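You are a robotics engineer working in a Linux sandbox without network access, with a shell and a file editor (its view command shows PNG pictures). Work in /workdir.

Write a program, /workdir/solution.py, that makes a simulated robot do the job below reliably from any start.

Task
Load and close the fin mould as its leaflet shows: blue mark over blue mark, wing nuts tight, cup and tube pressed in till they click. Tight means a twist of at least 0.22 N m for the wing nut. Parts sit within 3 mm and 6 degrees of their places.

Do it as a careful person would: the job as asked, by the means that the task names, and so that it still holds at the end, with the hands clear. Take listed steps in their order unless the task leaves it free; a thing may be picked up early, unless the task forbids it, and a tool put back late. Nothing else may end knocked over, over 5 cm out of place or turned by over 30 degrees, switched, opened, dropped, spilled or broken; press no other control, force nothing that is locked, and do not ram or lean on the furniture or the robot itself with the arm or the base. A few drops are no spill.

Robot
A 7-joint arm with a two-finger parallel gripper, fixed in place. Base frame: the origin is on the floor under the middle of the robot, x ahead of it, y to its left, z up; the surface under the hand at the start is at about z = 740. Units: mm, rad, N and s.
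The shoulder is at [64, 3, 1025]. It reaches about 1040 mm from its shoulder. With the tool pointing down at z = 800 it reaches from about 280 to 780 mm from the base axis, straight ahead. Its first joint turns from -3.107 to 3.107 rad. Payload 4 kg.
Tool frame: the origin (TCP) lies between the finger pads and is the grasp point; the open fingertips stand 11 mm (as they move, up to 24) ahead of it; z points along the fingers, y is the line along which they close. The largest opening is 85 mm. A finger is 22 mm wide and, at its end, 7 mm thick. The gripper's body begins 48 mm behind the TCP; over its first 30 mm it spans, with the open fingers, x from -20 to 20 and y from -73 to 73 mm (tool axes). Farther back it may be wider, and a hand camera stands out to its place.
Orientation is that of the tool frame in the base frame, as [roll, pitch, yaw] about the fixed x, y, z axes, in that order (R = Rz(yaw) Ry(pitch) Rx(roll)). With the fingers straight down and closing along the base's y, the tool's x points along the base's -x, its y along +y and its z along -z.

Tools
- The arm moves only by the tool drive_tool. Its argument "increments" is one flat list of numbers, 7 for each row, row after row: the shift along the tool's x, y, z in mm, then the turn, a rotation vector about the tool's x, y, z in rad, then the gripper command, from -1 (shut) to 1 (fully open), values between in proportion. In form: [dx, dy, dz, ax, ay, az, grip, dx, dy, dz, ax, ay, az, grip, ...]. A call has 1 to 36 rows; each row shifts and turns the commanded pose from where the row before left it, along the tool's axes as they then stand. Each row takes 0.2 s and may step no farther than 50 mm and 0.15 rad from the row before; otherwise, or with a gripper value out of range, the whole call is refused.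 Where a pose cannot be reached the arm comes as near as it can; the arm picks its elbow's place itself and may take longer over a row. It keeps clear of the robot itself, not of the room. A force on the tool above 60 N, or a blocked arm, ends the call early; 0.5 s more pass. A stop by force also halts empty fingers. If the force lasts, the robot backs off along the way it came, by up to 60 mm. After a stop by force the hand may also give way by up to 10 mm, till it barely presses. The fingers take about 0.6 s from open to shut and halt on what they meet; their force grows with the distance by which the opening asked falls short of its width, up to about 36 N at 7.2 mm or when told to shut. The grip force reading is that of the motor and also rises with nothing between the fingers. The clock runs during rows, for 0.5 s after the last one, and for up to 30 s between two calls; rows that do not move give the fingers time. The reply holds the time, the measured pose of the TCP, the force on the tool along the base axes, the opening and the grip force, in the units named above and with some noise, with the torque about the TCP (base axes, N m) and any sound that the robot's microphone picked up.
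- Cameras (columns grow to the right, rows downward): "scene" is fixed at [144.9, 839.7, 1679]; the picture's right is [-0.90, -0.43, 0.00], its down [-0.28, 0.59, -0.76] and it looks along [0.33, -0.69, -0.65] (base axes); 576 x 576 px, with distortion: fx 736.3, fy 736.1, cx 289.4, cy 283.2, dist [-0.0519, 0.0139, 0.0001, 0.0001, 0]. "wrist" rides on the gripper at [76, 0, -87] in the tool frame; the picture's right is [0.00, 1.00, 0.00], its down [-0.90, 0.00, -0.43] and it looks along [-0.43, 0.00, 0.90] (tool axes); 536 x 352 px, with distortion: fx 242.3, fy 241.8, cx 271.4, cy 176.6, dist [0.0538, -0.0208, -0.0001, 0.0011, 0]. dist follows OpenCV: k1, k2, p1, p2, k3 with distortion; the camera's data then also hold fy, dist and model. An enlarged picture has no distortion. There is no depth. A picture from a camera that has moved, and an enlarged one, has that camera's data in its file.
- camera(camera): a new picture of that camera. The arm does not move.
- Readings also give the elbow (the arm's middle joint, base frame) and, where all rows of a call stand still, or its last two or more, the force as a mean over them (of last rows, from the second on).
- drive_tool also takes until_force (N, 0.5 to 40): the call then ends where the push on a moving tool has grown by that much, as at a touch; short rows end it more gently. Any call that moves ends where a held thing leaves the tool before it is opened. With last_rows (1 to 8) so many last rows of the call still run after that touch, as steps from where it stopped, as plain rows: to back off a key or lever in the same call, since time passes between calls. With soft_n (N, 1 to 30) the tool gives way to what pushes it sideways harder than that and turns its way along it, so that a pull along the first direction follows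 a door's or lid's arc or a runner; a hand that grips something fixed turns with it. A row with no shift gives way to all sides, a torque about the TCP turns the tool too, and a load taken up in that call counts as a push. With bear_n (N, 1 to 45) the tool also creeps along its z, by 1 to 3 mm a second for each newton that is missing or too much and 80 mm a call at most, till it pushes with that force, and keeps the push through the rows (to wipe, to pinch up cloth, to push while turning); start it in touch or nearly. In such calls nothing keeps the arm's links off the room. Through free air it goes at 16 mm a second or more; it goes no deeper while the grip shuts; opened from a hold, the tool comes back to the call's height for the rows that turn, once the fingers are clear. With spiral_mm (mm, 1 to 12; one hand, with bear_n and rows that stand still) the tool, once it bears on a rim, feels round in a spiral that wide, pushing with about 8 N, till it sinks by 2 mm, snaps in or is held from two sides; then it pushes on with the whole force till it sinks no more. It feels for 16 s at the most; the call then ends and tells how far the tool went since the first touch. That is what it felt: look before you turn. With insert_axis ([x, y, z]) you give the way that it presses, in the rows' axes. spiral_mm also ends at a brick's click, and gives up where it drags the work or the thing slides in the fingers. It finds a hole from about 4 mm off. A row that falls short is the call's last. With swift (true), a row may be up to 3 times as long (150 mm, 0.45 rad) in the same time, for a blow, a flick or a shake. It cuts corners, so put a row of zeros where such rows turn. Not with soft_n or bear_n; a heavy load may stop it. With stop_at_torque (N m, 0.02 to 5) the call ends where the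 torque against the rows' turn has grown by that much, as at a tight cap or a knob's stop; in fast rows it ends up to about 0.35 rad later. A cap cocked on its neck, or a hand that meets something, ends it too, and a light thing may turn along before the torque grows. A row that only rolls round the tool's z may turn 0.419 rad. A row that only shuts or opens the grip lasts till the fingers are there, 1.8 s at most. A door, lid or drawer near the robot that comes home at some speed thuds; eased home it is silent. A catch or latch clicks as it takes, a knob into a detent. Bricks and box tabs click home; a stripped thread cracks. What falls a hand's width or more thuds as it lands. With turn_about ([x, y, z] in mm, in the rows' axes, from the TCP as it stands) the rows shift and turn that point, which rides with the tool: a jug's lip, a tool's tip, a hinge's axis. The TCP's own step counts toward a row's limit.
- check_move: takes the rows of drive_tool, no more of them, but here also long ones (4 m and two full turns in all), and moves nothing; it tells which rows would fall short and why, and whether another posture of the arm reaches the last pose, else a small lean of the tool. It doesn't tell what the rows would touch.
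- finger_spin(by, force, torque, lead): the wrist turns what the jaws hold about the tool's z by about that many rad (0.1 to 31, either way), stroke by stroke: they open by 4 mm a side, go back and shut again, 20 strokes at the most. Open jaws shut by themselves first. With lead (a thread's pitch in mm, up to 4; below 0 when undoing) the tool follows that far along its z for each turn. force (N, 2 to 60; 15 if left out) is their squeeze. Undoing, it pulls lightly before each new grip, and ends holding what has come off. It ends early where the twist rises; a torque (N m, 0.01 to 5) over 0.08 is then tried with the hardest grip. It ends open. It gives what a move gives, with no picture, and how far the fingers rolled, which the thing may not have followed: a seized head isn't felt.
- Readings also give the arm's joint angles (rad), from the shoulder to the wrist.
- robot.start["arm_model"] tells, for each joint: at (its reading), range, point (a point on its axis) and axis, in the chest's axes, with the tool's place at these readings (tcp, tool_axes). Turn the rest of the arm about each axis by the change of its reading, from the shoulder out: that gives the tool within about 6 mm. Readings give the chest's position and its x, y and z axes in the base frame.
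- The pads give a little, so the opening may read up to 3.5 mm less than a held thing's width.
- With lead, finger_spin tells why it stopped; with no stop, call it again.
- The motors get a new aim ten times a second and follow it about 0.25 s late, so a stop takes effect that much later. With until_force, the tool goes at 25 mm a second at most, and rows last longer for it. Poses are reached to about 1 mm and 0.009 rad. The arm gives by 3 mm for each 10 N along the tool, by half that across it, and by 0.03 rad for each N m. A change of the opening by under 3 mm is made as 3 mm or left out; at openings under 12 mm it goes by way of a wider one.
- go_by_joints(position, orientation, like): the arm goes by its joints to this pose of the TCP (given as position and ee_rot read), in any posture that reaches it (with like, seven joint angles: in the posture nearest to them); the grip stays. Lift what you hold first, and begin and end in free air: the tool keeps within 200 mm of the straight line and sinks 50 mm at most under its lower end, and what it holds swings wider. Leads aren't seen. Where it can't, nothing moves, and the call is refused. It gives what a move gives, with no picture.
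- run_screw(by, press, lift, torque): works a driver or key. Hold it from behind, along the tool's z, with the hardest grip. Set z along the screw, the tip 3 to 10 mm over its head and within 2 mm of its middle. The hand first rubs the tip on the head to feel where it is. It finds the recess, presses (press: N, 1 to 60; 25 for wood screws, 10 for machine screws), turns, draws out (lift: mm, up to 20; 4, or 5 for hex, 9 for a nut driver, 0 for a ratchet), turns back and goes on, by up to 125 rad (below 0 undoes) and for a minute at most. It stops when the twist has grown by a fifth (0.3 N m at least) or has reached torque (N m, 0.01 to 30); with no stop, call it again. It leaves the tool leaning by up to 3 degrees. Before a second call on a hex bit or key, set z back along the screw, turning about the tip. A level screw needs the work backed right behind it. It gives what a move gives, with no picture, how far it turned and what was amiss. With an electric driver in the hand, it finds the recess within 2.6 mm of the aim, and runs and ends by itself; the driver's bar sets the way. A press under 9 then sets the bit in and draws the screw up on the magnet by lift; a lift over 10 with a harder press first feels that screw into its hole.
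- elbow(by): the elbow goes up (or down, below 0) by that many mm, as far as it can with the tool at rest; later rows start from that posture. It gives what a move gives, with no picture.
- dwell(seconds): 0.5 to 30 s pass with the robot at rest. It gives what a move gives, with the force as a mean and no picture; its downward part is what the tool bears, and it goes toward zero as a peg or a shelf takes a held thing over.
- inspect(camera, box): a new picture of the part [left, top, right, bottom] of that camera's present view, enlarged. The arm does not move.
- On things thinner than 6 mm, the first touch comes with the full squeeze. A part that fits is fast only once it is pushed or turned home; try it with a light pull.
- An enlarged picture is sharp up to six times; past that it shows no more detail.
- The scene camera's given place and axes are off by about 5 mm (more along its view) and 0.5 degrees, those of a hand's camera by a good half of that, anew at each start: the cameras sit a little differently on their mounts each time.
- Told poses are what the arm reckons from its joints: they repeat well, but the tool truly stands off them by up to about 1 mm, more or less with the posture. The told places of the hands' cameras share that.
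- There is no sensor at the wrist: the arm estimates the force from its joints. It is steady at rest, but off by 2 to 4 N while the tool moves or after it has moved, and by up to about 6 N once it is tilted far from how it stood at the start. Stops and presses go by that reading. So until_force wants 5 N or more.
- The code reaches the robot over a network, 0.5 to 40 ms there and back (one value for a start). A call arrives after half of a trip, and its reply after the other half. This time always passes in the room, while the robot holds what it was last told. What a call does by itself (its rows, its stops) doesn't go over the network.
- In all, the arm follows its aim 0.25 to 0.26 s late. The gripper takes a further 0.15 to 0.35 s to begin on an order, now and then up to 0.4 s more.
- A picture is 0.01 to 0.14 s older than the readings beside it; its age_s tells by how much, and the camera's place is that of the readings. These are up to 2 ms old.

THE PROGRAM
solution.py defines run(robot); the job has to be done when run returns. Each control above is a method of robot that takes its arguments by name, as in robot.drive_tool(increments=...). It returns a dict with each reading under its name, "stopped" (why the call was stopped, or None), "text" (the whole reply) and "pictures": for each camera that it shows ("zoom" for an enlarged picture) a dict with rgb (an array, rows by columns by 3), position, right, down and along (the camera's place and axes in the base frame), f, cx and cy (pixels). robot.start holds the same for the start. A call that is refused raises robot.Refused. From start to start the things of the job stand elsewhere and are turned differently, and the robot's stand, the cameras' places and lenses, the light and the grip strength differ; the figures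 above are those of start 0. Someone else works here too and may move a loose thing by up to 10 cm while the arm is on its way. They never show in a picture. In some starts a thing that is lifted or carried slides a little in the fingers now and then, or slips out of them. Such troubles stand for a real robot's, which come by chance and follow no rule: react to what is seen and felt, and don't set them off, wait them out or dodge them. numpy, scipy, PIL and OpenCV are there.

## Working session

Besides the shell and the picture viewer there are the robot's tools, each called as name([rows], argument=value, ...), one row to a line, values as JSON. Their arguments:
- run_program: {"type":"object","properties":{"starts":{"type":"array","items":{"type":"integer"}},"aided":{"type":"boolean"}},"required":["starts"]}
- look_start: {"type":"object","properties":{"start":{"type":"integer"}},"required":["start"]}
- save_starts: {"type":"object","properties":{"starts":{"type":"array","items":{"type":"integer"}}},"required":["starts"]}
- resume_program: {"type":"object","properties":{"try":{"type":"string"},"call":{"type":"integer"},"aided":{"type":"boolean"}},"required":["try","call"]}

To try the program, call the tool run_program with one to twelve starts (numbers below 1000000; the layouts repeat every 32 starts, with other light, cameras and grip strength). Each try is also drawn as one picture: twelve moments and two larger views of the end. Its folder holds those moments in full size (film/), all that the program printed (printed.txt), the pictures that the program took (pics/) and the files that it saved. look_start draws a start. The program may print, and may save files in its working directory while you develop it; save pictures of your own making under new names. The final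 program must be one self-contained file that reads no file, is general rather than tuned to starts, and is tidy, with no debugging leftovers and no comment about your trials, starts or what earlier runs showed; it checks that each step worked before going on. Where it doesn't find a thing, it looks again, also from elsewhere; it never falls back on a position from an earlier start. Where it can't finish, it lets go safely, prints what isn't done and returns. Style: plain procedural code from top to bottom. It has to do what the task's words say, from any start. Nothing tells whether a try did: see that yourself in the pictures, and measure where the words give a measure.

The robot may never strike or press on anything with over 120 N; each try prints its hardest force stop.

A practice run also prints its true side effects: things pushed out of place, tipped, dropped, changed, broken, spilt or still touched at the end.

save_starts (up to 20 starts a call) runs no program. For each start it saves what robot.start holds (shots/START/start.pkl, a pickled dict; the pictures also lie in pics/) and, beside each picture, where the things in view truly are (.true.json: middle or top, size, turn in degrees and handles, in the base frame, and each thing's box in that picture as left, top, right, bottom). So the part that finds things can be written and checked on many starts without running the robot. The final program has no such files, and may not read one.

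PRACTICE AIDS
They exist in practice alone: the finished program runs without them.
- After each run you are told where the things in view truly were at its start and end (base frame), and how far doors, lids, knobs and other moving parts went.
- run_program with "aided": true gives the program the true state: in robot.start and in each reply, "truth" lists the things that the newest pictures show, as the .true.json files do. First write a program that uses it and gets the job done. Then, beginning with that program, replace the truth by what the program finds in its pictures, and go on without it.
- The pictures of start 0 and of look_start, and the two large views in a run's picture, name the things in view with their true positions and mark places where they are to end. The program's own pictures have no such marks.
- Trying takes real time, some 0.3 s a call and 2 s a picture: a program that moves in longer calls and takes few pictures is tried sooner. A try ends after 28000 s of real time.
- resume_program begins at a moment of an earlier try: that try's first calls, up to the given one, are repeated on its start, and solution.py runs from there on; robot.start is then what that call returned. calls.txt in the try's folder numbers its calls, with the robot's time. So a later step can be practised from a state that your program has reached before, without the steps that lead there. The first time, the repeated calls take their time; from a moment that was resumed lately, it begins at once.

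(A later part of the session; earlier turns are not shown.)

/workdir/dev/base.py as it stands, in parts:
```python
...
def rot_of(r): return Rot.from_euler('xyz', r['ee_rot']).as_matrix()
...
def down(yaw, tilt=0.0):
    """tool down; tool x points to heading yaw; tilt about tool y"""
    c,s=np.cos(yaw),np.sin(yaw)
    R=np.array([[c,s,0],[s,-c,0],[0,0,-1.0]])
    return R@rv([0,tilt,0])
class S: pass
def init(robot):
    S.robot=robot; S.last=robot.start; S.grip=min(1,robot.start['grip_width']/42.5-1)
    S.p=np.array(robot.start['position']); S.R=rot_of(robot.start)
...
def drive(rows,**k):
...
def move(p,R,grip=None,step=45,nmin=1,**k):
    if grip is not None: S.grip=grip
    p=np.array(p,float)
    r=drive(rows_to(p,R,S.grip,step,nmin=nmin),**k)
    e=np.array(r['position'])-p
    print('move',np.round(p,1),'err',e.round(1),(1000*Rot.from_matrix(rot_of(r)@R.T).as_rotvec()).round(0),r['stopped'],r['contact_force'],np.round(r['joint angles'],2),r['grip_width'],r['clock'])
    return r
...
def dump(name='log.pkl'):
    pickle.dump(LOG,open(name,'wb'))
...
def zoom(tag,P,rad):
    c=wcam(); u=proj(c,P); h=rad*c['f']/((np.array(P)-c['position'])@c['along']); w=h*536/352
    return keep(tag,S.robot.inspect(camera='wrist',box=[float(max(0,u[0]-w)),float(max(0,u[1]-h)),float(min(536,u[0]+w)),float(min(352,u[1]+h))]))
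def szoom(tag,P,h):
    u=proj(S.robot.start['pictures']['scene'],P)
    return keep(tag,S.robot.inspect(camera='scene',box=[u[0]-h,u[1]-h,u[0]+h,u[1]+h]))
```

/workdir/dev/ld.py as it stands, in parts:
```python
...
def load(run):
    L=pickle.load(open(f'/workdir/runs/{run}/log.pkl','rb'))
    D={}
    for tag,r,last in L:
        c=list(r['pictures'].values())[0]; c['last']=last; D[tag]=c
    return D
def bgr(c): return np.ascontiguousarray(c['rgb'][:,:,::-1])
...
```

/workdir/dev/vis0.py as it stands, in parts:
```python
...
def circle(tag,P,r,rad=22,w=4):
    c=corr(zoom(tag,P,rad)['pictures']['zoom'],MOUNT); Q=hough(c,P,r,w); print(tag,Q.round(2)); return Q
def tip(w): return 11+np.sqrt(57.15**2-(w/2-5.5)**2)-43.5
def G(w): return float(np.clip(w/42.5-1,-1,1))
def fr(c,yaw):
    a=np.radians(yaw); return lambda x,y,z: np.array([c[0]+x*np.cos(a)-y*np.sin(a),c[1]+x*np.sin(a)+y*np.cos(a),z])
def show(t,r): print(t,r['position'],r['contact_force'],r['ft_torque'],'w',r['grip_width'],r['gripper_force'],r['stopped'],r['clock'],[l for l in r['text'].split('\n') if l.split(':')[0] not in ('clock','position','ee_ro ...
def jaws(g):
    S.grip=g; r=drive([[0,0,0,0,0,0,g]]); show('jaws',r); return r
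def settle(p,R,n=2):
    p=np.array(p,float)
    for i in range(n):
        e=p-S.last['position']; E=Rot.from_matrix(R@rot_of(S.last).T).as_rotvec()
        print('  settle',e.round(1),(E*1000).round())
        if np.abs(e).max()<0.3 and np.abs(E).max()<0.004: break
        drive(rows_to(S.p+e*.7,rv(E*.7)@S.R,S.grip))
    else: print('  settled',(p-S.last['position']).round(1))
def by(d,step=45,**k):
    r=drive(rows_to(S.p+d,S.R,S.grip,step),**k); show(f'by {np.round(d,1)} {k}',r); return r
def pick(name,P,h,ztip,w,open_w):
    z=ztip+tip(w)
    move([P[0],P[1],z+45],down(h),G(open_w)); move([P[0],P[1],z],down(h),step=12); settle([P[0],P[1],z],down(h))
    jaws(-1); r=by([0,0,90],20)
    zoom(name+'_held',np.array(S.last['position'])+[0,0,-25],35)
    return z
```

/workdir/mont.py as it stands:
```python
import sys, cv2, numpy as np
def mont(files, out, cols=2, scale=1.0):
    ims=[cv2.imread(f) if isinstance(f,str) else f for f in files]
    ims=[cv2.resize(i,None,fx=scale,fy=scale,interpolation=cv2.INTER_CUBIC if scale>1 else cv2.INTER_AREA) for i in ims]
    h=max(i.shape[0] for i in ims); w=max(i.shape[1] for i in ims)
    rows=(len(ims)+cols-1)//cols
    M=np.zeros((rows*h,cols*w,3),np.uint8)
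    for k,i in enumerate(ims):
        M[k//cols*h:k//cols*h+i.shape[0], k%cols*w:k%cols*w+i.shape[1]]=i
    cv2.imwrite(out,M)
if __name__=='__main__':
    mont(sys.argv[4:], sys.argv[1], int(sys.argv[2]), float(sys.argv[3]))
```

View /workdir/v/a.png

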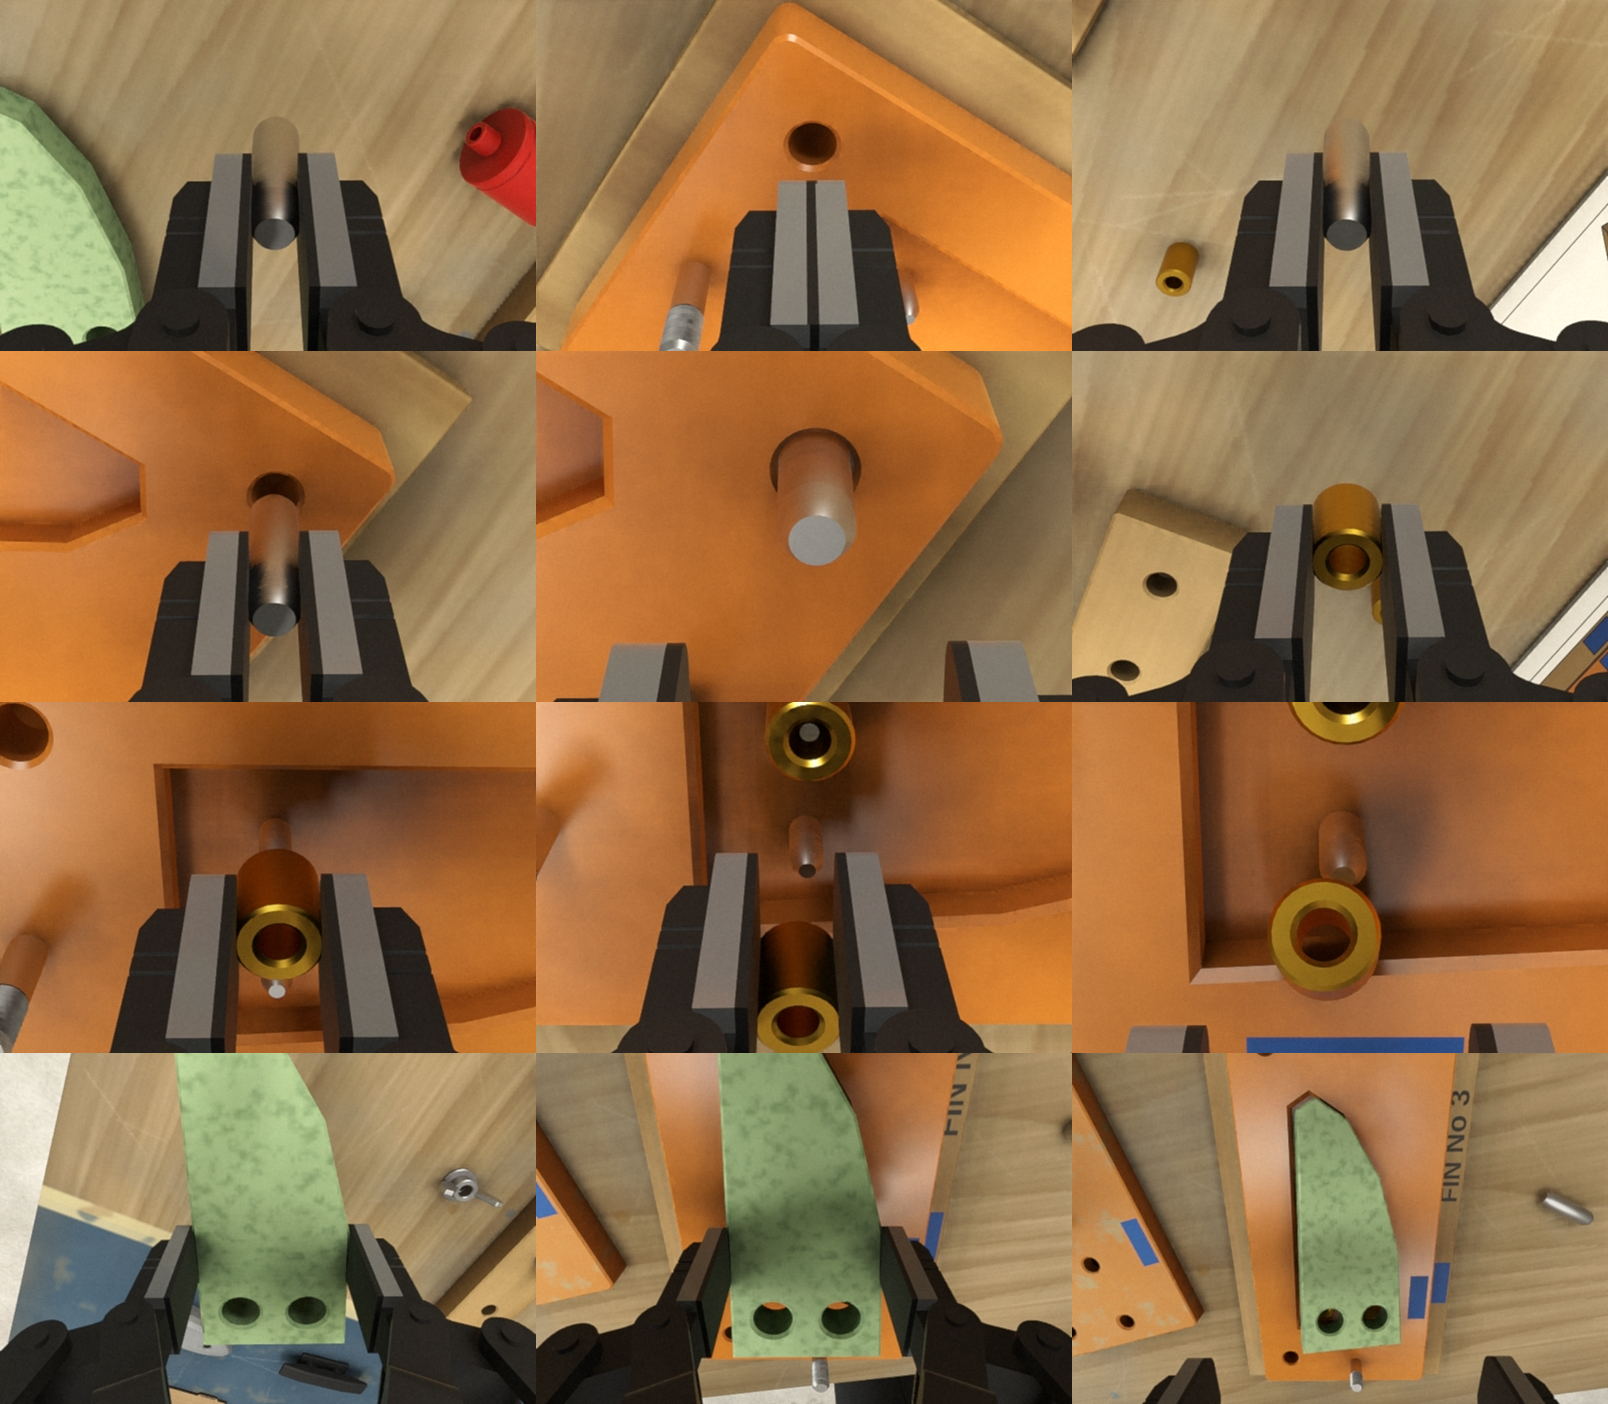

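```bash
cd /workdir; cat > dev/e4.py <<'E'
def run(robot):
    init(robot)
    m=fr((557.15,44.15),-9.5); hm=np.radians(-9.5)
    r=robot.go_by_joints(position=[500,-50,950],orientation=[np.pi,0,np.pi/2],like=[0,0.4,0,1.5,0,1.2,1.5]); S.last=r; S.p=np.array(r['position']); S.R=rot_of(r)
    t=fr((605.6,222.95),5.47); h=np.radians(5.47)
    move(t(0,0,900),down(h),1)
    z=pick('top',t(0,0,0),h,764,20,45)
    zoom('top_held2',t(50,0,848),70)
    T=m(0,0,0); h=hm
    move([T[0],T[1],z+90],down(h),step=20); move([T[0],T[1],z+66],down(h),step=10); settle([T[0],T[1],z+66],down(h))
    zoom('top_over',m(80,0,820),70)
    by([0,0,-36.0],3,until_force=12)
    jaws(G(45)); by([0,0,60],20); jaws(1); zoom('top_in',m(0,0,790),100)
    # nut
    P=np.array([626.5,-281.6]); h=np.radians(11)
    move([P[0],P[1],860],down(h),1); P=circle('nut',[*P,750],4.4,30)
    z=pick('nut',P,h,744,15,40)
    T=m(94,-9,0); h=hm+2.6
    move([T[0],T[1],z+90],down(h),step=20); move([T[0],T[1],z+66],down(h),step=10); settle([T[0],T[1],z+66],down(h))
    zoom('nut_over',m(94,-9,810),35)
    by([0,0,-12.0],2,until_force=6)
    szoom('s0',m(94,-9,800),40)
    for i in range(5):
        r=drive([[0,0,0.05,0,0,0.25,-1]]*4,bear_n=5,stop_at_torque=0.4); show('turn',r); print(r['joint angles'][6])
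    szoom('s1',m(94,-9,800),40)
    jaws(G(60)); zoom('nut_on',m(94,-9,800),35)
    dump()
E
cat dev/base.py dev/vis0.py dev/e4.py > solution.py
```

```text
(no output)
```

run_program(starts=[0])

```text
start 0: the program ran to its end; ended at 60 s after 44 calls; force stops 0; side effects: none; picture: runs/006_start0/film.png
truly, at the start (base frame, mm): fin mould middle [557.0, 45.0, 770.0], turned -9.0 degrees; steel dowel middle [747.0, 23.0, 758.0], turned -100.0 degrees; steel dowel middle [532.0, -172.0, 758.0], turned 136.0 degrees; brass bush middle [731.0, -106.0, 749.0], turned 168.0 degrees; brass bush middle [785.0, -183.0, 749.0], turned -48.0 degrees; green fin core middle [494.0, -294.0, 749.0], turned 116.0 degrees; mould top middle [606.0, 224.0, 764.0], turned 6.0 degrees; wing nut middle [792.0, -377.0, 751.0], turned 68.0 degrees; wing nut middle [627.0, -280.0, 751.0], turned 11.0 degrees; red pouring cup middle [636.0, -188.0, 755.0], turned 77.0 degrees; white vent tube middle [705.0, -298.0, 775.0], turned -90.0 degrees
truly, at the end (base frame, mm): fin mould middle [557.0, 45.0, 770.0], turned -10.0 degrees; steel dowel middle [747.0, 23.0, 758.0], turned -100.0 degrees; steel dowel middle [532.0, -172.0, 758.0], turned 136.0 degrees; brass bush middle [731.0, -106.0, 749.0], turned 168.0 degrees; green fin core middle [494.0, -294.0, 749.0], turned 116.0 degrees; mould top middle [558.0, 45.0, 798.0], turned -10.0 degrees; wing nut middle [792.0, -377.0, 751.0], turned 68.0 degrees; wing nut middle [649.0, 21.0, 810.0], turned -146.0 degrees; red pouring cup middle [636.0, -188.0, 755.0], turned 77.0 degrees; white vent tube middle [705.0, -298.0, 775.0], turned -90.0 degrees; drilled block middle [705.0, -280.0, 749.0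], turned -90.0 degrees; fin mould leaflet middle [956.0, -87.0, 873.0], turned -95.0 degrees
truly, parts that move: brown mailer left inner wall turns from 90 (shut) to 0 (open) degrees: 0 at the start, 0 to 0 on the way, 0 at the end; brown mailer left wall top turns from 90 (shut) to 0 (open) degrees: 0 at the start, 0 to 0 on the way, 0 at the end
s [557.7, 44.1, 822.3] [0.1, 0.6, 0.1] [-0.13, 0.21, 0.0] w 45.5 0.1 None 26.7 ['mean force: [0.14, 0.67, -0.89]']
by [ 0  0 60] {} [556.4, 44.1, 879.2] [1.1, -1.3, -0.6] [-0.07, 0.28, -0.06] w 45.5 0.1 None 27.8 []
jaws [556.5, 44.1, 879.2] [0.9, -1.0, -0.4] [-0.11, 0.3, -0.04] w 85.3 0.1 None 29.1 ['mean force: [0.91, -0.97, -0.48]']
move [ 626.5 -281.6  860. ] err [-0.7 -0.9 -3.9] [ 9. -0.  0.] None [1.5, 1.1, 0.4] [-0.38  0.94  0.22  1.   -0.19  1.23  0.77] 85.3 31.3
nut [ 626.1  -281.85  750.  ]
move [ 626.1 -281.8  813.6] err [-0.3 -0.2 -3.3] [ 2. -2.  2.] None [0.6, 0.3, 0.4] [-0.38  0.98  0.21  1.05 -0.19  1.12  0.77] 40.0 33.2
move [ 626.1 -281.8  768.6] err [-0.2 -0.1 -4.1] [ 2. -2.  2.] None [0.7, -0.3, 0.9] [-0.38  1.04  0.2   1.08 -0.2   1.04  0.78] 40.0 34.5
  settle [0.2 0.1 4.1] [-2.  2. -2.]
  settle [ 0.3 -0.1  0.8] [-2.  2. -2.]
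  settled [0.3 0.2 0.1]
jaws [625.8, -282.1, 768.4] [0.9, 0.6, -1.1] [-0.05, 0.07, 0.04] w 15.1 35.6 None 37.3 ['mean force: [0.89, 0.47, -0.82]']
by [ 0  0 90] {} [625.2, -282.0, 858.8] [1.4, 0.5, -1.1] [-0.05, 0.28, -0.03] w 15.1 36.1 None 38.9 []
move [648.4  19.8 858.6] err [-1.4  0.2 -4.4] [ 1. -4. -3.] None [0.5, -1.4, -0.3] [-0.13  0.85 -0.33  1.22  0.27  1.1   2.22] 15.1 42.8
move [648.4  19.8 834.6] err [-1.2  0.2 -4. ] [ 1. -2. -1.] None [0.4, 0.8, 0.2] [-0.13  0.88 -0.32  1.25  0.28  1.05  2.21] 15.1 44.0
  settle [ 1.2 -0.2  4. ] [-1.  2.  1.]
  settle [-0.   0.3  1. ] [-1.  2.  1.]
  settled [-0.1  0.2  0.4]
by [  0.   0. -12.] {'until_force': 6} [648.8, 19.3, 826.5] [0.0, 0.5, -0.1] [0.11, -0.06, 0.06] w 15.1 36.0 stopped in row 6: the force on the tool changed by as much as was asked; the commanded pose now lies on the row's line, as far along as the tool got 47.1 ["stopped in row 6: the force on the tool changed by as much as was asked; the commanded pose now lies on the row's line, as far along as the tool got"]
turn [648.3, 19.4, 826.2] [-1.9, -0.2, 3.7] [-0.09, 0.18, 0.04] w 15.1 35.9 None 49.2 []
1.374
turn [647.4, 19.8, 826.1] [-3.8, 0.5, 4.7] [-0.11, 0.13, 0.1] w 15.1 36.1 None 51.2 []
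0.511
turn [647.5, 20.3, 826.0] [-2.4, 1.1, 5.5] [-0.11, 0.07, 0.02] w 15.1 35.5 None 53.2 []
-0.349
turn [648.0, 20.7, 825.9] [-2.5, 3.1, 4.6] [-0.44, -0.13, -0.11] w 15.1 35.6 None 55.2 []
-1.22
turn [648.9, 20.5, 825.8] [-2.0, 1.5, 5.1] [0.29, 0.05, -0.02] w 15.1 36.0 None 58.0 []
-2.119
jaws [648.9, 20.5, 826.0] [-1.3, 0.0, 0.4] [0.27, -0.06, -0.04] w 60.0 0.1 None 59.7 ['mean force: [-1.18, 0.13, 0.53]']
```

```bash
cd /workdir; cut -c1-220 runs/006_start0/printed.txt | head -18; cd dev; python3 -c "
from ld import *
D=load('006_start0')
mont([cv2.resize(bgr(D[k])[100:480],(536,351)) if k[0]=='s' else bgr(D[k]) for k in ['top_held2','top_over','top_in','nut_held','nut_over','nut_on','s0','s1']],'/workdir/v/a.png',3)
"
```

```text
move [605.6 223.  900. ] err [-0.4  0.2  1.1] [-2.  3.  1.] None [1.4, -2.2, -0.4] [ 0.51  0.78  0.25  1.16 -0.19  1.22 -0.17] 85.3 9.4
move [605.6 223.  833.5] err [-0.2  0.2  1.2] [0. 3. 3.] None [-2.3, 1.5, -0.3] [ 0.51  0.86  0.25  1.24 -0.22  1.07 -0.14] 45.2 10.8
move [605.6 223.  788.5] err [-0.4  0.7  1.7] [0. 3. 3.] None [-1.1, 1.2, 1.1] [ 0.51  0.92  0.24  1.28 -0.23  0.97 -0.13] 45.2 12.2
  settle [ 0.4 -0.7 -1.7] [-0. -3. -3.]
  settle [ 0.6 -0.6 -0.6] [-0. -2. -3.]
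  settled [-0.9  0.  -0.6]
jaws [605.8, 222.4, 788.3] [0.5, 1.1, 8.7] [0.07, 0.78, 0.1] w 18.0 35.7 None 15.4 ['mean force: [1.05, 0.61, 1.42]']
by [ 0  0 90] {} [606.1, 222.1, 878.9] [-1.2, 0.5, -5.4] [0.0, -0.28, -0.04] w 18.0 35.6 None 17.0 []
move [557.2  44.2 878.5] err [-0.4  0.8  2.3] [7. 2. 3.] None [1.4, 0.5, -4.0] [ 0.29  0.62  0.33  1.58 -0.24  0.98 -0.05] 18.0 19.6
move [557.2  44.2 854.5] err [-0.4  0.1  0.2] [6. 4. 4.] None [0.2, -0.3, -6.0] [ 0.28  0.66  0.32  1.61 -0.25  0.92 -0.04] 18.0 20.7
  settle [ 0.4 -0.1 -0.2] [-6. -4. -4.]
  settle [-0.6 -0.9 -1.2] [ 2. -0. -4.]
  settled [ 0.4 -0.6  0.1]
by [  0.   0. -36.] {'until_force': 12} [557.5, 44.1, 822.1] [-2.1, 0.8, 4.1] [-0.27, 0.42, -0.12] w 18.0 36.2 None 25.1 []
jaws [557.7, 44.1, 822.3] [0.1, 0.6, 0.1] [-0.13, 0.21, 0.0] w 45.5 0.1 None 26.7 ['mean force: [0.14, 0.67, -0.89]']
by [ 0  0 60] {} [556.4, 44.1, 879.2] [1.1, -1.3, -0.6] [-0.07, 0.28, -0.06] w 45.5 0.1 None 27.8 []
jaws [556.5, 44.1, 879.2] [0.9, -1.0, -0.4] [-0.11, 0.3, -0.04] w 85.3 0.1 None 29.1 ['mean force: [0.91, -0.97, -0.48]']
move [ 626.5 -281.6  860. ] err [-0.7 -0.9 -3.9] [ 9. -0.  0.] None [1.5, 1.1, 0.4] [-0.38  0.94  0.22  1.   -0.19  1.23  0.77] 85.3 31.3
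```

View /workdir/v/a.png

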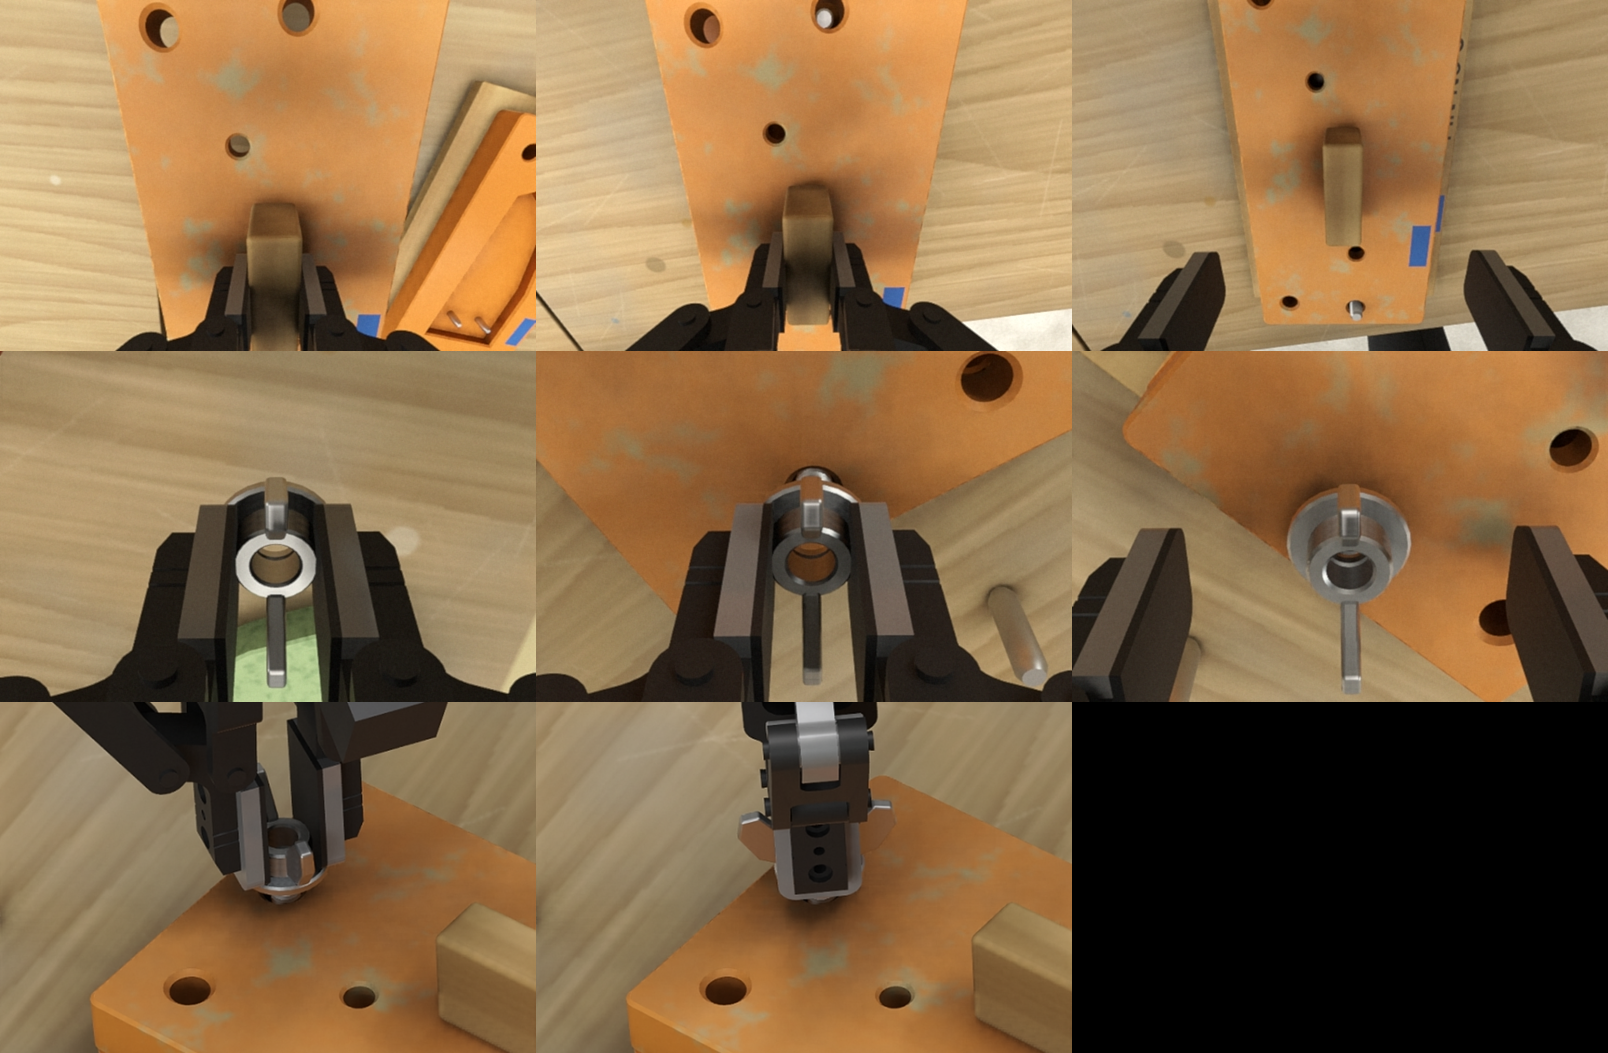

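```bash
cd /workdir; tail -5 runs/006_start0/calls.txt; cat > dev/e5.py <<'E'
def run(robot):
    init(robot)
    print(robot.start.keys())
    S.last=robot.drive_tool(increments=[0,0,0,0,0,0,G(60)]); S.grip=G(60)
    for i in range(16):
        r=drive([[0,0,0,0,0,-np.pi/8,G(56)]]*8); show('back',r)
        r=drive([[0,0,0,0,0,0,-1]]); show('shut',r)
        r=drive([[0,0,0.5/12,0,0,np.pi/12,-1]]*12,stop_at_torque=0.15); show('turn',r); print(r['joint angles'][6],r['ee_rot'])
        if r['stopped']: break
        r=drive([[0,0,0,0,0,0,G(56)]])
    for i in range(10):
        r=drive([[0,0,0,0,0,0.03,-1]]+[[0,0,0,0,0,0,-1]]*2); show('creep',r); print(r['ee_rot'])
        if abs(r['ft_torque'][2])>0.6: break
    jaws(G(60)); zoom('nut_on',np.array(S.last['position'])+[0,0,-20],35)
    dump()
E
cat dev/base.py dev/vis0.py dev/e5.py > solution.py
```

```text
40 55.2 s drive_tool
41 58.0 s drive_tool
42 58.0 s inspect
43 59.7 s drive_tool
44 59.8 s inspect
```

resume_program(try="runs/006_start0", call=43)

```text
start 0: the program ran to its end; ended at 78 s after 16 calls; force stops 0; side effects: none; picture: runs/007_start0/film.png
truly, at the start (base frame, mm): fin mould middle [557.0, 45.0, 770.0], turned -9.0 degrees; steel dowel middle [747.0, 23.0, 758.0], turned -100.0 degrees; steel dowel middle [532.0, -172.0, 758.0], turned 136.0 degrees; brass bush middle [731.0, -106.0, 749.0], turned 168.0 degrees; brass bush middle [785.0, -183.0, 749.0], turned -48.0 degrees; green fin core middle [494.0, -294.0, 749.0], turned 116.0 degrees; mould top middle [606.0, 224.0, 764.0], turned 6.0 degrees; wing nut middle [792.0, -377.0, 751.0], turned 68.0 degrees; wing nut middle [627.0, -280.0, 751.0], turned 11.0 degrees; red pouring cup middle [636.0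, -188.0, 755.0], turned 77.0 degrees; white vent tube middle [705.0, -298.0, 775.0], turned -90.0 degrees
truly, at the end (base frame, mm): fin mould middle [557.0, 45.0, 770.0], turned -10.0 degrees; steel dowel middle [747.0, 23.0, 758.0], turned -100.0 degrees; steel dowel middle [532.0, -172.0, 758.0], turned 136.0 degrees; brass bush middle [731.0, -106.0, 749.0], turned 168.0 degrees; green fin core middle [494.0, -294.0, 749.0], turned 116.0 degrees; mould top middle [558.0, 45.0, 798.0], turned -10.0 degrees; wing nut middle [792.0, -377.0, 751.0], turned 68.0 degrees; wing nut middle [649.0, 21.0, 809.0], turned -171.0 degrees; red pouring cup middle [636.0, -188.0, 755.0], turned 77.0 degrees; white vent tube middle [705.0, -298.0, 775.0], turned -90.0 degrees; drilled block middle [705.0, -280.0, 749.0], turned -90.0 degrees; fin mould leaflet middle [956.0, -87.0, 873.0], turned -95.0 degrees
truly, parts that move: brown mailer left inner wall turns from 90 (shut) to 0 (open) degrees: 0 at the start, 0 to 0 on the way, 0 at the end; brown mailer left wall top turns from 90 (shut) to 0 (open) degrees: 0 at the start, 0 to 0 on the way, 0 at the end
dict_keys(['stopped', 'text', 'clock', 'position', 'ee_rot', 'contact_force', 'mean force', 'ft_torque', 'grip_width', 'gripper_force', 'joint angles', 'elbow', "joints allow a turn about the tool's z of", 'chest position', 'chest axes', 'pictures', 'arm_model'])
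back [648.7, 19.4, 822.3] [-0.8, 1.5, -1.9] [-0.25, -0.1, -0.16] w 56.0 0.1 None 63.7 []
shut [648.6, 19.9, 822.3] [-0.8, 1.6, -1.7] [-0.18, 0.01, -0.2] w 22.9 36.1 None 64.8 ['mean force: [-0.89, 1.41, -1.81]']
turn [648.5, 19.8, 822.3] [0.0, 1.1, 0.6] [0.11, 0.02, -0.11] w 22.9 36.3 stopped in row 2: the torque grew by the amount asked; the commanded pose is now the measured one 65.7 ['stopped in row 2: the torque grew by the amount asked; the commanded pose is now the measured one']
-0.021 [-3.14, -0.002, 0.452]
creep [648.5, 19.8, 822.3] [0.1, 0.6, 1.0] [0.21, 0.1, -0.06] w 22.9 36.0 None 66.8 ['mean force: [0.26, 0.66, 0.99]']
[-3.14, -0.002, 0.426]
creep [648.5, 19.8, 822.2] [0.3, 0.0, 1.9] [0.18, 0.23, 0.03] w 22.9 35.6 None 68.0 ['mean force: [0.36, -0.09, 1.84]']
[-3.14, -0.002, 0.398]
creep [648.5, 19.8, 822.2] [0.1, 1.0, 0.5] [0.03, 0.18, 0.06] w 22.9 35.3 None 69.1 ['mean force: [0.2, 0.96, 0.53]']
[-3.14, -0.001, 0.37]
creep [648.5, 19.8, 822.2] [1.4, 1.1, -0.8] [-0.12, 0.34, -0.03] w 22.9 35.8 None 70.2 ['mean force: [1.45, 1.18, -0.66]']
[-3.14, -0.002, 0.339]
creep [648.5, 19.8, 822.2] [-0.1, 1.2, -0.5] [-0.11, 0.07, -0.02] w 22.9 35.7 None 71.3 ['mean force: [0.07, 1.28, -0.36]']
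[-3.14, -0.002, 0.309]
creep [648.5, 19.8, 822.2] [0.0, 0.8, -1.3] [-0.04, 0.16, -0.1] w 22.9 35.9 None 72.5 ['mean force: [-0.01, 0.95, -1.39]']
[-3.14, -0.002, 0.277]
creep [648.5, 19.8, 822.2] [0.8, 2.1, -1.4] [-0.27, 0.27, -0.08] w 22.9 35.8 None 73.6 ['mean force: [0.91, 2.0, -1.38]']
[-3.14, -0.002, 0.246]
creep [648.5, 19.8, 822.2] [2.0, 3.5, -0.7] [-0.47, 0.51, -0.09] w 22.9 35.6 None 74.7 ['mean force: [1.86, 3.41, -0.64]']
[-3.14, -0.002, 0.216]
creep [648.5, 19.8, 822.2] [2.1, 2.3, -1.7] [-0.22, 0.5, -0.02] w 22.9 36.4 None 75.9 ['mean force: [1.96, 2.24, -1.57]']
[-3.14, -0.002, 0.189]
creep [648.5, 19.8, 822.2] [0.4, 1.6, -1.3] [-0.31, 0.19, 0.08] w 22.9 36.1 None 77.0 ['mean force: [0.43, 1.59, -1.31]']
[-3.14, -0.002, 0.157]
jaws [648.5, 19.8, 822.2] [0.4, 1.4, -1.3] [-0.29, 0.18, 0.06] w 60.0 0.1 None 78.3 ['mean force: [0.4, 1.56, -1.38]']
```

```bash
cd /workdir; cat > dev/e5.py <<'E'
def run(robot):
    init(robot)
    show('start',robot.start)
    S.grip=G(60)
    r=drive([[0,0,0,0,0,0,G(60)]]); show('zero',r)
    z=826.0
    for i in range(16):
        r=drive([[0,0,0,0,0,-np.pi/8,G(56)]]*8); show('back',r)
        if abs(r['position'][2]-z)>0.7: r=drive([[0,0,r['position'][2]-z,0,0,0,G(56)]]); show('lift',r)
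        r=drive([[0,0,0,0,0,0,-1]]); show('shut',r)
        r=drive([[0,0,0.5/12,0,0,np.pi/12,-1]]*12,stop_at_torque=0.4); show('turn',r); print(r['joint angles'][6],r['ee_rot'])
        z-=0.5
        if r['stopped']: break
        r=drive([[0,0,0,0,0,0,G(56)]])
    for i in range(6):
        r=drive([[0,0,0,0,0,0.03,-1]]+[[0,0,0,0,0,0,-1]]*2); show('creep',r); print(r['ee_rot'])
        if abs(r['ft_torque'][2])>0.7: break
    jaws(G(60)); zoom('nut_on',np.array(S.last['position'])+[0,0,-20],35)
    dump()
E
cat dev/base.py dev/vis0.py dev/e5.py > solution.py
```

```text
(no output)
```

resume_program(try="runs/006_start0", call=43)

```text
start 0: the program ran to its end; ended at 180 s after 60 calls; force stops 0; side effects: none; picture: runs/008_start0/film.png
truly, at the start (base frame, mm): fin mould middle [557.0, 45.0, 770.0], turned -9.0 degrees; steel dowel middle [747.0, 23.0, 758.0], turned -100.0 degrees; steel dowel middle [532.0, -172.0, 758.0], turned 136.0 degrees; brass bush middle [731.0, -106.0, 749.0], turned 168.0 degrees; brass bush middle [785.0, -183.0, 749.0], turned -48.0 degrees; green fin core middle [494.0, -294.0, 749.0], turned 116.0 degrees; mould top middle [606.0, 224.0, 764.0], turned 6.0 degrees; wing nut middle [792.0, -377.0, 751.0], turned 68.0 degrees; wing nut middle [627.0, -280.0, 751.0], turned 11.0 degrees; red pouring cup middle [636.0, -188.0, 755.0], turned 77.0 degrees; white vent tube middle [705.0, -298.0, 775.0], turned -90.0 degrees
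truly, at the end (base frame, mm): fin mould middle [557.0, 45.0, 770.0], turned -10.0 degrees; steel dowel middle [747.0, 23.0, 758.0], turned -100.0 degrees; steel dowel middle [532.0, -172.0, 758.0], turned 136.0 degrees; green fin core middle [494.0, -294.0, 749.0], turned 116.0 degrees; mould top middle [558.0, 45.0, 798.0], turned -10.0 degrees; wing nut middle [792.0, -377.0, 751.0], turned 68.0 degrees; wing nut middle [649.0, 21.0, 803.0], turned 118.0 degrees; red pouring cup middle [636.0, -188.0, 755.0], turned 77.0 degrees; white vent tube middle [705.0, -298.0, 775.0], turned -90.0 degrees; drilled block middle [705.0, -280.0, 749.0], turned -90.0 degrees; fin mould leaflet middle [956.0, -87.0, 873.0], turned -95.0 degrees
821.4] [0.5, -0.5, -0.6] [-0.06, 0.14, 0.0] w 15.1 35.3 None 139.7 ['mean force: [0.35, -0.47, -0.47]']
turn [648.4, 20.3, 821.4] [1.0, 0.2, 0.1] [0.1, 0.05, -0.15] w 15.1 35.7 None 142.8 []
-2.129 [3.138, 0.0, -2.559]
back [648.8, 19.9, 822.0] [-1.0, 0.1, -1.4] [0.11, 0.08, -0.3] w 56.3 0.1 None 147.4 []
shut [648.6, 20.2, 821.3] [-2.4, 0.5, -0.9] [0.03, -0.09, -0.18] w 15.1 35.7 None 148.7 ['mean force: [-1.94, 0.13, -1.05]']
turn [648.1, 20.1, 821.3] [0.9, 1.0, 0.2] [-0.14, 0.22, -0.11] w 15.1 35.9 None 152.7 []
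-2.108 [3.136, 0.005, -2.562]
back [648.2, 19.7, 822.2] [-1.3, 1.4, -0.1] [-0.12, -0.03, -0.19] w 56.0 0.0 None 157.5 []
lift [648.6, 19.8, 820.7] [-0.2, -1.4, -0.1] [0.21, 0.03, -0.1] w 56.0 0.1 None 158.2 []
shut [648.5, 20.0, 820.6] [-0.5, -1.2, -0.7] [0.25, 0.06, -0.15] w 15.1 35.8 None 159.5 ['mean force: [-0.26, -1.25, -0.4]']
turn [648.3, 20.2, 820.6] [-1.1, -0.3, -0.4] [0.18, 0.25, 0.13] w 15.1 36.5 None 162.6 []
-2.119 [3.14, -0.002, -2.564]
back [648.3, 19.9, 821.5] [-0.1, -0.2, -1.2] [0.11, -0.07, -0.08] w 55.7 0.0 None 166.9 []
shut [648.2, 19.7, 820.6] [0.4, 2.0, -0.3] [-0.2, -0.06, -0.14] w 15.1 35.2 None 168.7 ['mean force: [0.25, 2.0, -0.41]']
turn [648.5, 19.4, 820.7] [-2.7, -0.5, 2.1] [-0.13, -0.19, -0.22] w 15.9 35.9 stopped in row 9: the torque grew by the amount asked; the commanded pose is now the measured one 171.8 ['stopped in row 9: the torque grew by the amount asked; the commanded pose is now the measured one']
-1.302 [3.14, -0.002, -1.426]
creep [648.4, 19.5, 820.7] [-2.1, 0.3, 1.2] [-0.16, -0.37, 0.03] w 15.7 35.5 None 173.0 ['mean force: [-2.04, -0.05, 1.12]']
[3.14, -0.002, -1.444]
creep [648.5, 19.7, 820.7] [-0.9, 1.0, -1.2] [-0.15, -0.07, 0.14] w 15.7 36.3 None 174.1 ['mean force: [-0.97, 0.96, -1.05]']
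[3.14, -0.002, -1.469]
creep [648.5, 19.8, 820.7] [-0.3, 1.9, 0.5] [-0.23, 0.25, 0.24] w 15.9 35.9 None 175.2 ['mean force: [-0.53, 1.8, 0.16]']
[3.138, -0.002, -1.498]
creep [648.5, 19.8, 820.7] [-0.6, 1.9, 1.0] [-0.35, -0.09, 0.13] w 15.9 35.8 None 176.4 ['mean force: [-0.08, 1.69, 1.25]']
[3.138, -0.002, -1.524]
creep [648.5, 19.8, 820.7] [2.5, 0.2, 1.2] [-0.02, 0.54, 0.26] w 15.9 35.9 None 177.5 ['mean force: [1.58, 0.3, 1.6]']
[3.138, -0.003, -1.557]
creep [648.4, 19.8, 820.7] [0.9, -0.3, 1.5] [-0.18, 0.06, 0.23] w 15.9 35.8 None 178.6 ['mean force: [1.17, -0.41, 1.89]']
[3.14, 0.0, -1.581]
jaws [648.4, 19.6, 820.6] [1.3, 0.1, 2.1] [-0.06, 0.2, -0.24] w 60.3 0.1 None 180.2 ['mean force: [1.34, -0.18, 1.71]']
```

```bash
cd /workdir; cut -c1-110 runs/008_start0/printed.txt | head -24
```

```text
start [648.7, 20.4, 826.0] [-1.3, 0.0, 0.4] [0.27, -0.06, -0.04] w 60.0 0.1 None 59.7 ['mean force: [-1.18, 0.
zero [648.8, 20.4, 826.0] [-1.3, 0.1, 0.4] [0.26, -0.05, -0.05] w 60.0 0.0 None 60.5 ['mean force: [-1.2, 0.12
back [648.7, 19.4, 822.3] [-0.8, 1.5, -1.9] [-0.25, -0.1, -0.16] w 56.0 0.1 None 63.7 []
lift [648.5, 19.8, 826.8] [-1.7, -0.9, -0.4] [0.22, -0.17, -0.12] w 56.0 0.1 None 64.4 []
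shut [648.4, 19.9, 825.9] [-1.6, -1.2, -0.8] [0.31, -0.17, -0.16] w 15.1 36.1 None 65.9 ['mean force: [-1.59, 
turn [648.1, 20.1, 825.8] [-2.6, -0.1, -0.4] [0.33, -0.15, -0.14] w 15.1 35.9 None 71.2 []
-2.122 [3.142, 0.0, -2.564]
back [648.5, 19.5, 826.3] [0.7, 0.9, 1.0] [-0.01, 0.08, 0.05] w 56.0 0.1 None 76.1 []
lift [648.6, 19.8, 825.2] [1.3, 0.6, 0.5] [0.04, 0.17, 0.02] w 56.0 0.0 None 76.8 []
shut [648.4, 20.0, 825.1] [0.6, 1.8, 0.8] [-0.08, 0.11, 0.0] w 15.1 36.0 None 78.2 ['mean force: [0.89, 1.13, 
turn [648.2, 20.2, 825.1] [-0.5, -1.1, 0.9] [0.23, 0.0, -0.21] w 15.1 36.1 None 81.2 []
-2.128 [3.14, 0.004, -2.564]
back [648.7, 19.7, 826.2] [0.6, -1.8, 0.4] [0.34, 0.17, -0.04] w 56.0 0.1 None 85.5 []
lift [648.6, 19.6, 824.6] [0.8, -1.2, 1.4] [0.18, 0.18, -0.01] w 56.0 0.1 None 86.3 []
shut [648.4, 19.8, 824.5] [0.2, -0.7, 1.2] [0.18, 0.14, 0.04] w 15.1 35.6 None 87.8 ['mean force: [0.54, -1.0,
turn [648.4, 20.0, 824.4] [-0.1, -0.3, -1.5] [0.12, 0.05, -0.04] w 15.1 35.6 None 90.9 []
-2.161 [3.139, 0.0, -2.564]
back [647.9, 20.6, 823.8] [0.1, 1.4, 0.1] [-0.02, -0.02, 0.14] w 55.7 0.1 None 96.5 []
lift [647.9, 20.5, 824.2] [0.0, 1.2, 0.2] [0.01, -0.03, 0.14] w 55.7 0.1 None 97.2 []
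shut [648.3, 20.1, 824.3] [0.3, -1.0, -0.3] [0.21, -0.13, 0.03] w 15.1 35.5 None 98.5 ['mean force: [-0.07, 0.
turn [648.2, 20.3, 824.3] [-2.3, 0.6, -0.6] [-0.14, -0.15, -0.03] w 15.1 35.5 None 101.6 []
-2.107 [3.14, 0.004, -2.56]
back [648.2, 19.7, 824.9] [-0.5, 0.6, -0.1] [0.05, 0.14, -0.09] w 56.0 0.1 None 107.3 []
lift [648.2, 19.5, 824.0] [0.3, 0.8, -1.1] [0.0, 0.35, -0.03] w 56.0 0.0 None 108.0 []
```

```bash
cd /workdir; tail -12 runs/008_start0/calls.txt | head -5; cat > dev/e6.py <<'E'
def run(robot):
    init(robot)
    for i in range(26):
        r=drive([[0,0,0,0,0,0.04,-1]]+[[0,0,0,0,0,0,-1]]*2); print(r['ee_rot'][2],r['ft_torque'][2],r['grip_width'],r['gripper_force'],[l for l in r['text'].split('\n') if 'sound' in l or 'heard' in l or 'crack' in l])
        if r['grip_width']>21: break
    jaws(G(60)); zoom('nut_on',np.array(S.last['position'])+[0,0,-20],35)
    dump()
E
cat dev/base.py dev/vis0.py dev/e6.py > solution.py
```

```text
92 164.0 s drive_tool
93 166.9 s drive_tool
94 168.7 s drive_tool
95 171.8 s drive_tool
96 173.0 s drive_tool
```

resume_program(try="runs/008_start0", call=95)

```text
start 0: the program ran to its end; ended at 203 s after 28 calls; force stops 0; side effects: none; picture: runs/009_start0/film.png
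truly, at the start (base frame, mm): fin mould middle [557.0, 45.0, 770.0], turned -9.0 degrees; steel dowel middle [747.0, 23.0, 758.0], turned -100.0 degrees; steel dowel middle [532.0, -172.0, 758.0], turned 136.0 degrees; brass bush middle [731.0, -106.0, 749.0], turned 168.0 degrees; brass bush middle [785.0, -183.0, 749.0], turned -48.0 degrees; green fin core middle [494.0, -294.0, 749.0], turned 116.0 degrees; mould top middle [606.0, 224.0, 764.0], turned 6.0 degrees; wing nut middle [792.0, -377.0, 751.0], turned 68.0 degrees; wing nut middle [627.0, -280.0, 751.0], turned 11.0 degrees; red pouring cup middle [636.0, -188.0, 755.0], turned 77.0 degrees; white vent tube middle [705.0, -298.0, 775.0], turned -90.0 degrees
truly, at the end (base frame, mm): fin mould middle [559.0, 49.0, 770.0], turned -14.0 degrees; steel dowel middle [747.0, 23.0, 758.0], turned -100.0 degrees; steel dowel middle [532.0, -172.0, 758.0], turned 136.0 degrees; brass bush middle [731.0, -106.0, 749.0], turned 168.0 degrees; green fin core middle [494.0, -294.0, 749.0], turned 116.0 degrees; mould top middle [559.0, 49.0, 798.0], turned -14.0 degrees; wing nut middle [792.0, -377.0, 751.0], turned 68.0 degrees; wing nut middle [648.0, 18.0, 803.0], turned 79.0 degrees; red pouring cup middle [636.0, -188.0, 755.0], turned 77.0 degrees; white vent tube middle [705.0, -298.0, 775.0], turned -90.0 degrees; drilled block middle [705.0, -280.0, 749.0], turned -90.0 degrees; fin mould leaflet middle [956.0, -87.0, 873.0], turned -95.0 degrees
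-1.452 -0.01 15.7 35.6 []
-1.487 0.25 15.9 35.5 []
-1.527 0.29 15.9 36.0 []
-1.566 0.24 15.9 35.8 []
-1.604 0.21 15.9 35.8 []
-1.642 0.46 15.9 35.7 []
-1.679 0.55 15.9 35.6 []
-1.718 0.7 15.9 35.8 []
-1.752 0.79 15.9 36.1 []
-1.794 0.62 16.5 35.4 []
-1.834 0.79 16.5 35.8 []
-1.866 0.77 16.5 36.1 []
-1.908 1.12 16.5 36.7 []
-1.944 0.95 16.8 36.2 []
-1.985 1.12 16.8 35.4 []
-2.018 1.13 16.8 36.0 []
-2.058 1.31 17.1 35.5 []
-2.098 1.38 17.7 35.9 []
-2.138 1.27 18.0 35.7 []
-2.175 1.12 18.3 35.9 []
-2.213 1.15 18.8 35.8 []
-2.255 1.12 19.1 36.1 []
-2.291 1.42 19.7 35.5 []
-2.335 1.46 20.3 36.0 []
-2.377 1.3 20.3 35.6 []
-2.414 1.52 20.9 36.0 []
jaws [648.5, 19.7, 820.9] [-0.3, 0.9, 0.0] [-0.07, 0.01, 0.11] w 59.7 0.0 None 202.5 ['mean force: [-0.94, -1.13, 0.05]']
```

```bash
cd /workdir; cat > dev/e7.py <<'E'
def run(robot):
    init(robot)
    m=fr((557.15,44.15),-9.5); hm=np.radians(-9.5)
    S.grip=G(60)
    r=drive([[0,0,0,0,0,-np.pi/8,G(56)]]*4); show('back',r)
    r=drive([[0,0,r['position'][2]-832,0,0,0,G(56)]]); show('lift',r)
    for i in range(2):
        t=time.time()
        r=robot.finger_spin(by=31,force=20,torque=0.6,lead=1.0); S.last=r; show('spin',r); print(r['joint angles'],time.time()-t)
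    S.p=np.array(r['position']); S.R=rot_of(r); S.grip=G(r['grip_width'])
    zoom('nut_on',np.array(S.last['position'])+[0,0,-20],35)
    by([0,0,70],20)
    # tube
    P=np.array([704.2,-298.9]); h=1.0
    move([P[0]-10,P[1]+5,870],down(h),1); P=circle('tube',[*P,799.6],3.85,30)
    h=0.6
    z=784+tip(12)
    move([P[0],P[1],z+30],down(h),G(30)); S.p=np.array(S.last['position']); move([P[0],P[1],z],down(h),step=12); settle([P[0],P[1],z],down(h))
    jaws(-1); by([0,0,25],10); szoom('stube',[P[0],P[1],800],30); by([-50,20,50],20); S.p=np.array(S.last['position'])
    zoom('tube_held',np.array(S.last['position'])+[0,0,-25],35)
    T=m(52,12,0); h=hm+1.2
    move([T[0],T[1],z+80],down(h),step=20); move([T[0],T[1],z+48],down(h),step=10); settle([T[0],T[1],z+48],down(h))
    zoom('tube_over',m(52,12,810),35); szoom('stube2',m(52,12,810),30)
    by([0,0,-12.0],2,until_force=6)
    for i in range(8):
        r=by([0,0,-1.5],2)
        if r['contact_force'][2]>30: break
    by([0,0,5]); jaws(G(30)); by([0,0,40]); szoom('stube3',m(52,12,810),30)
    dump()
E
cat dev/base.py dev/vis0.py dev/e7.py > solution.py
```

```text
(no output)
```

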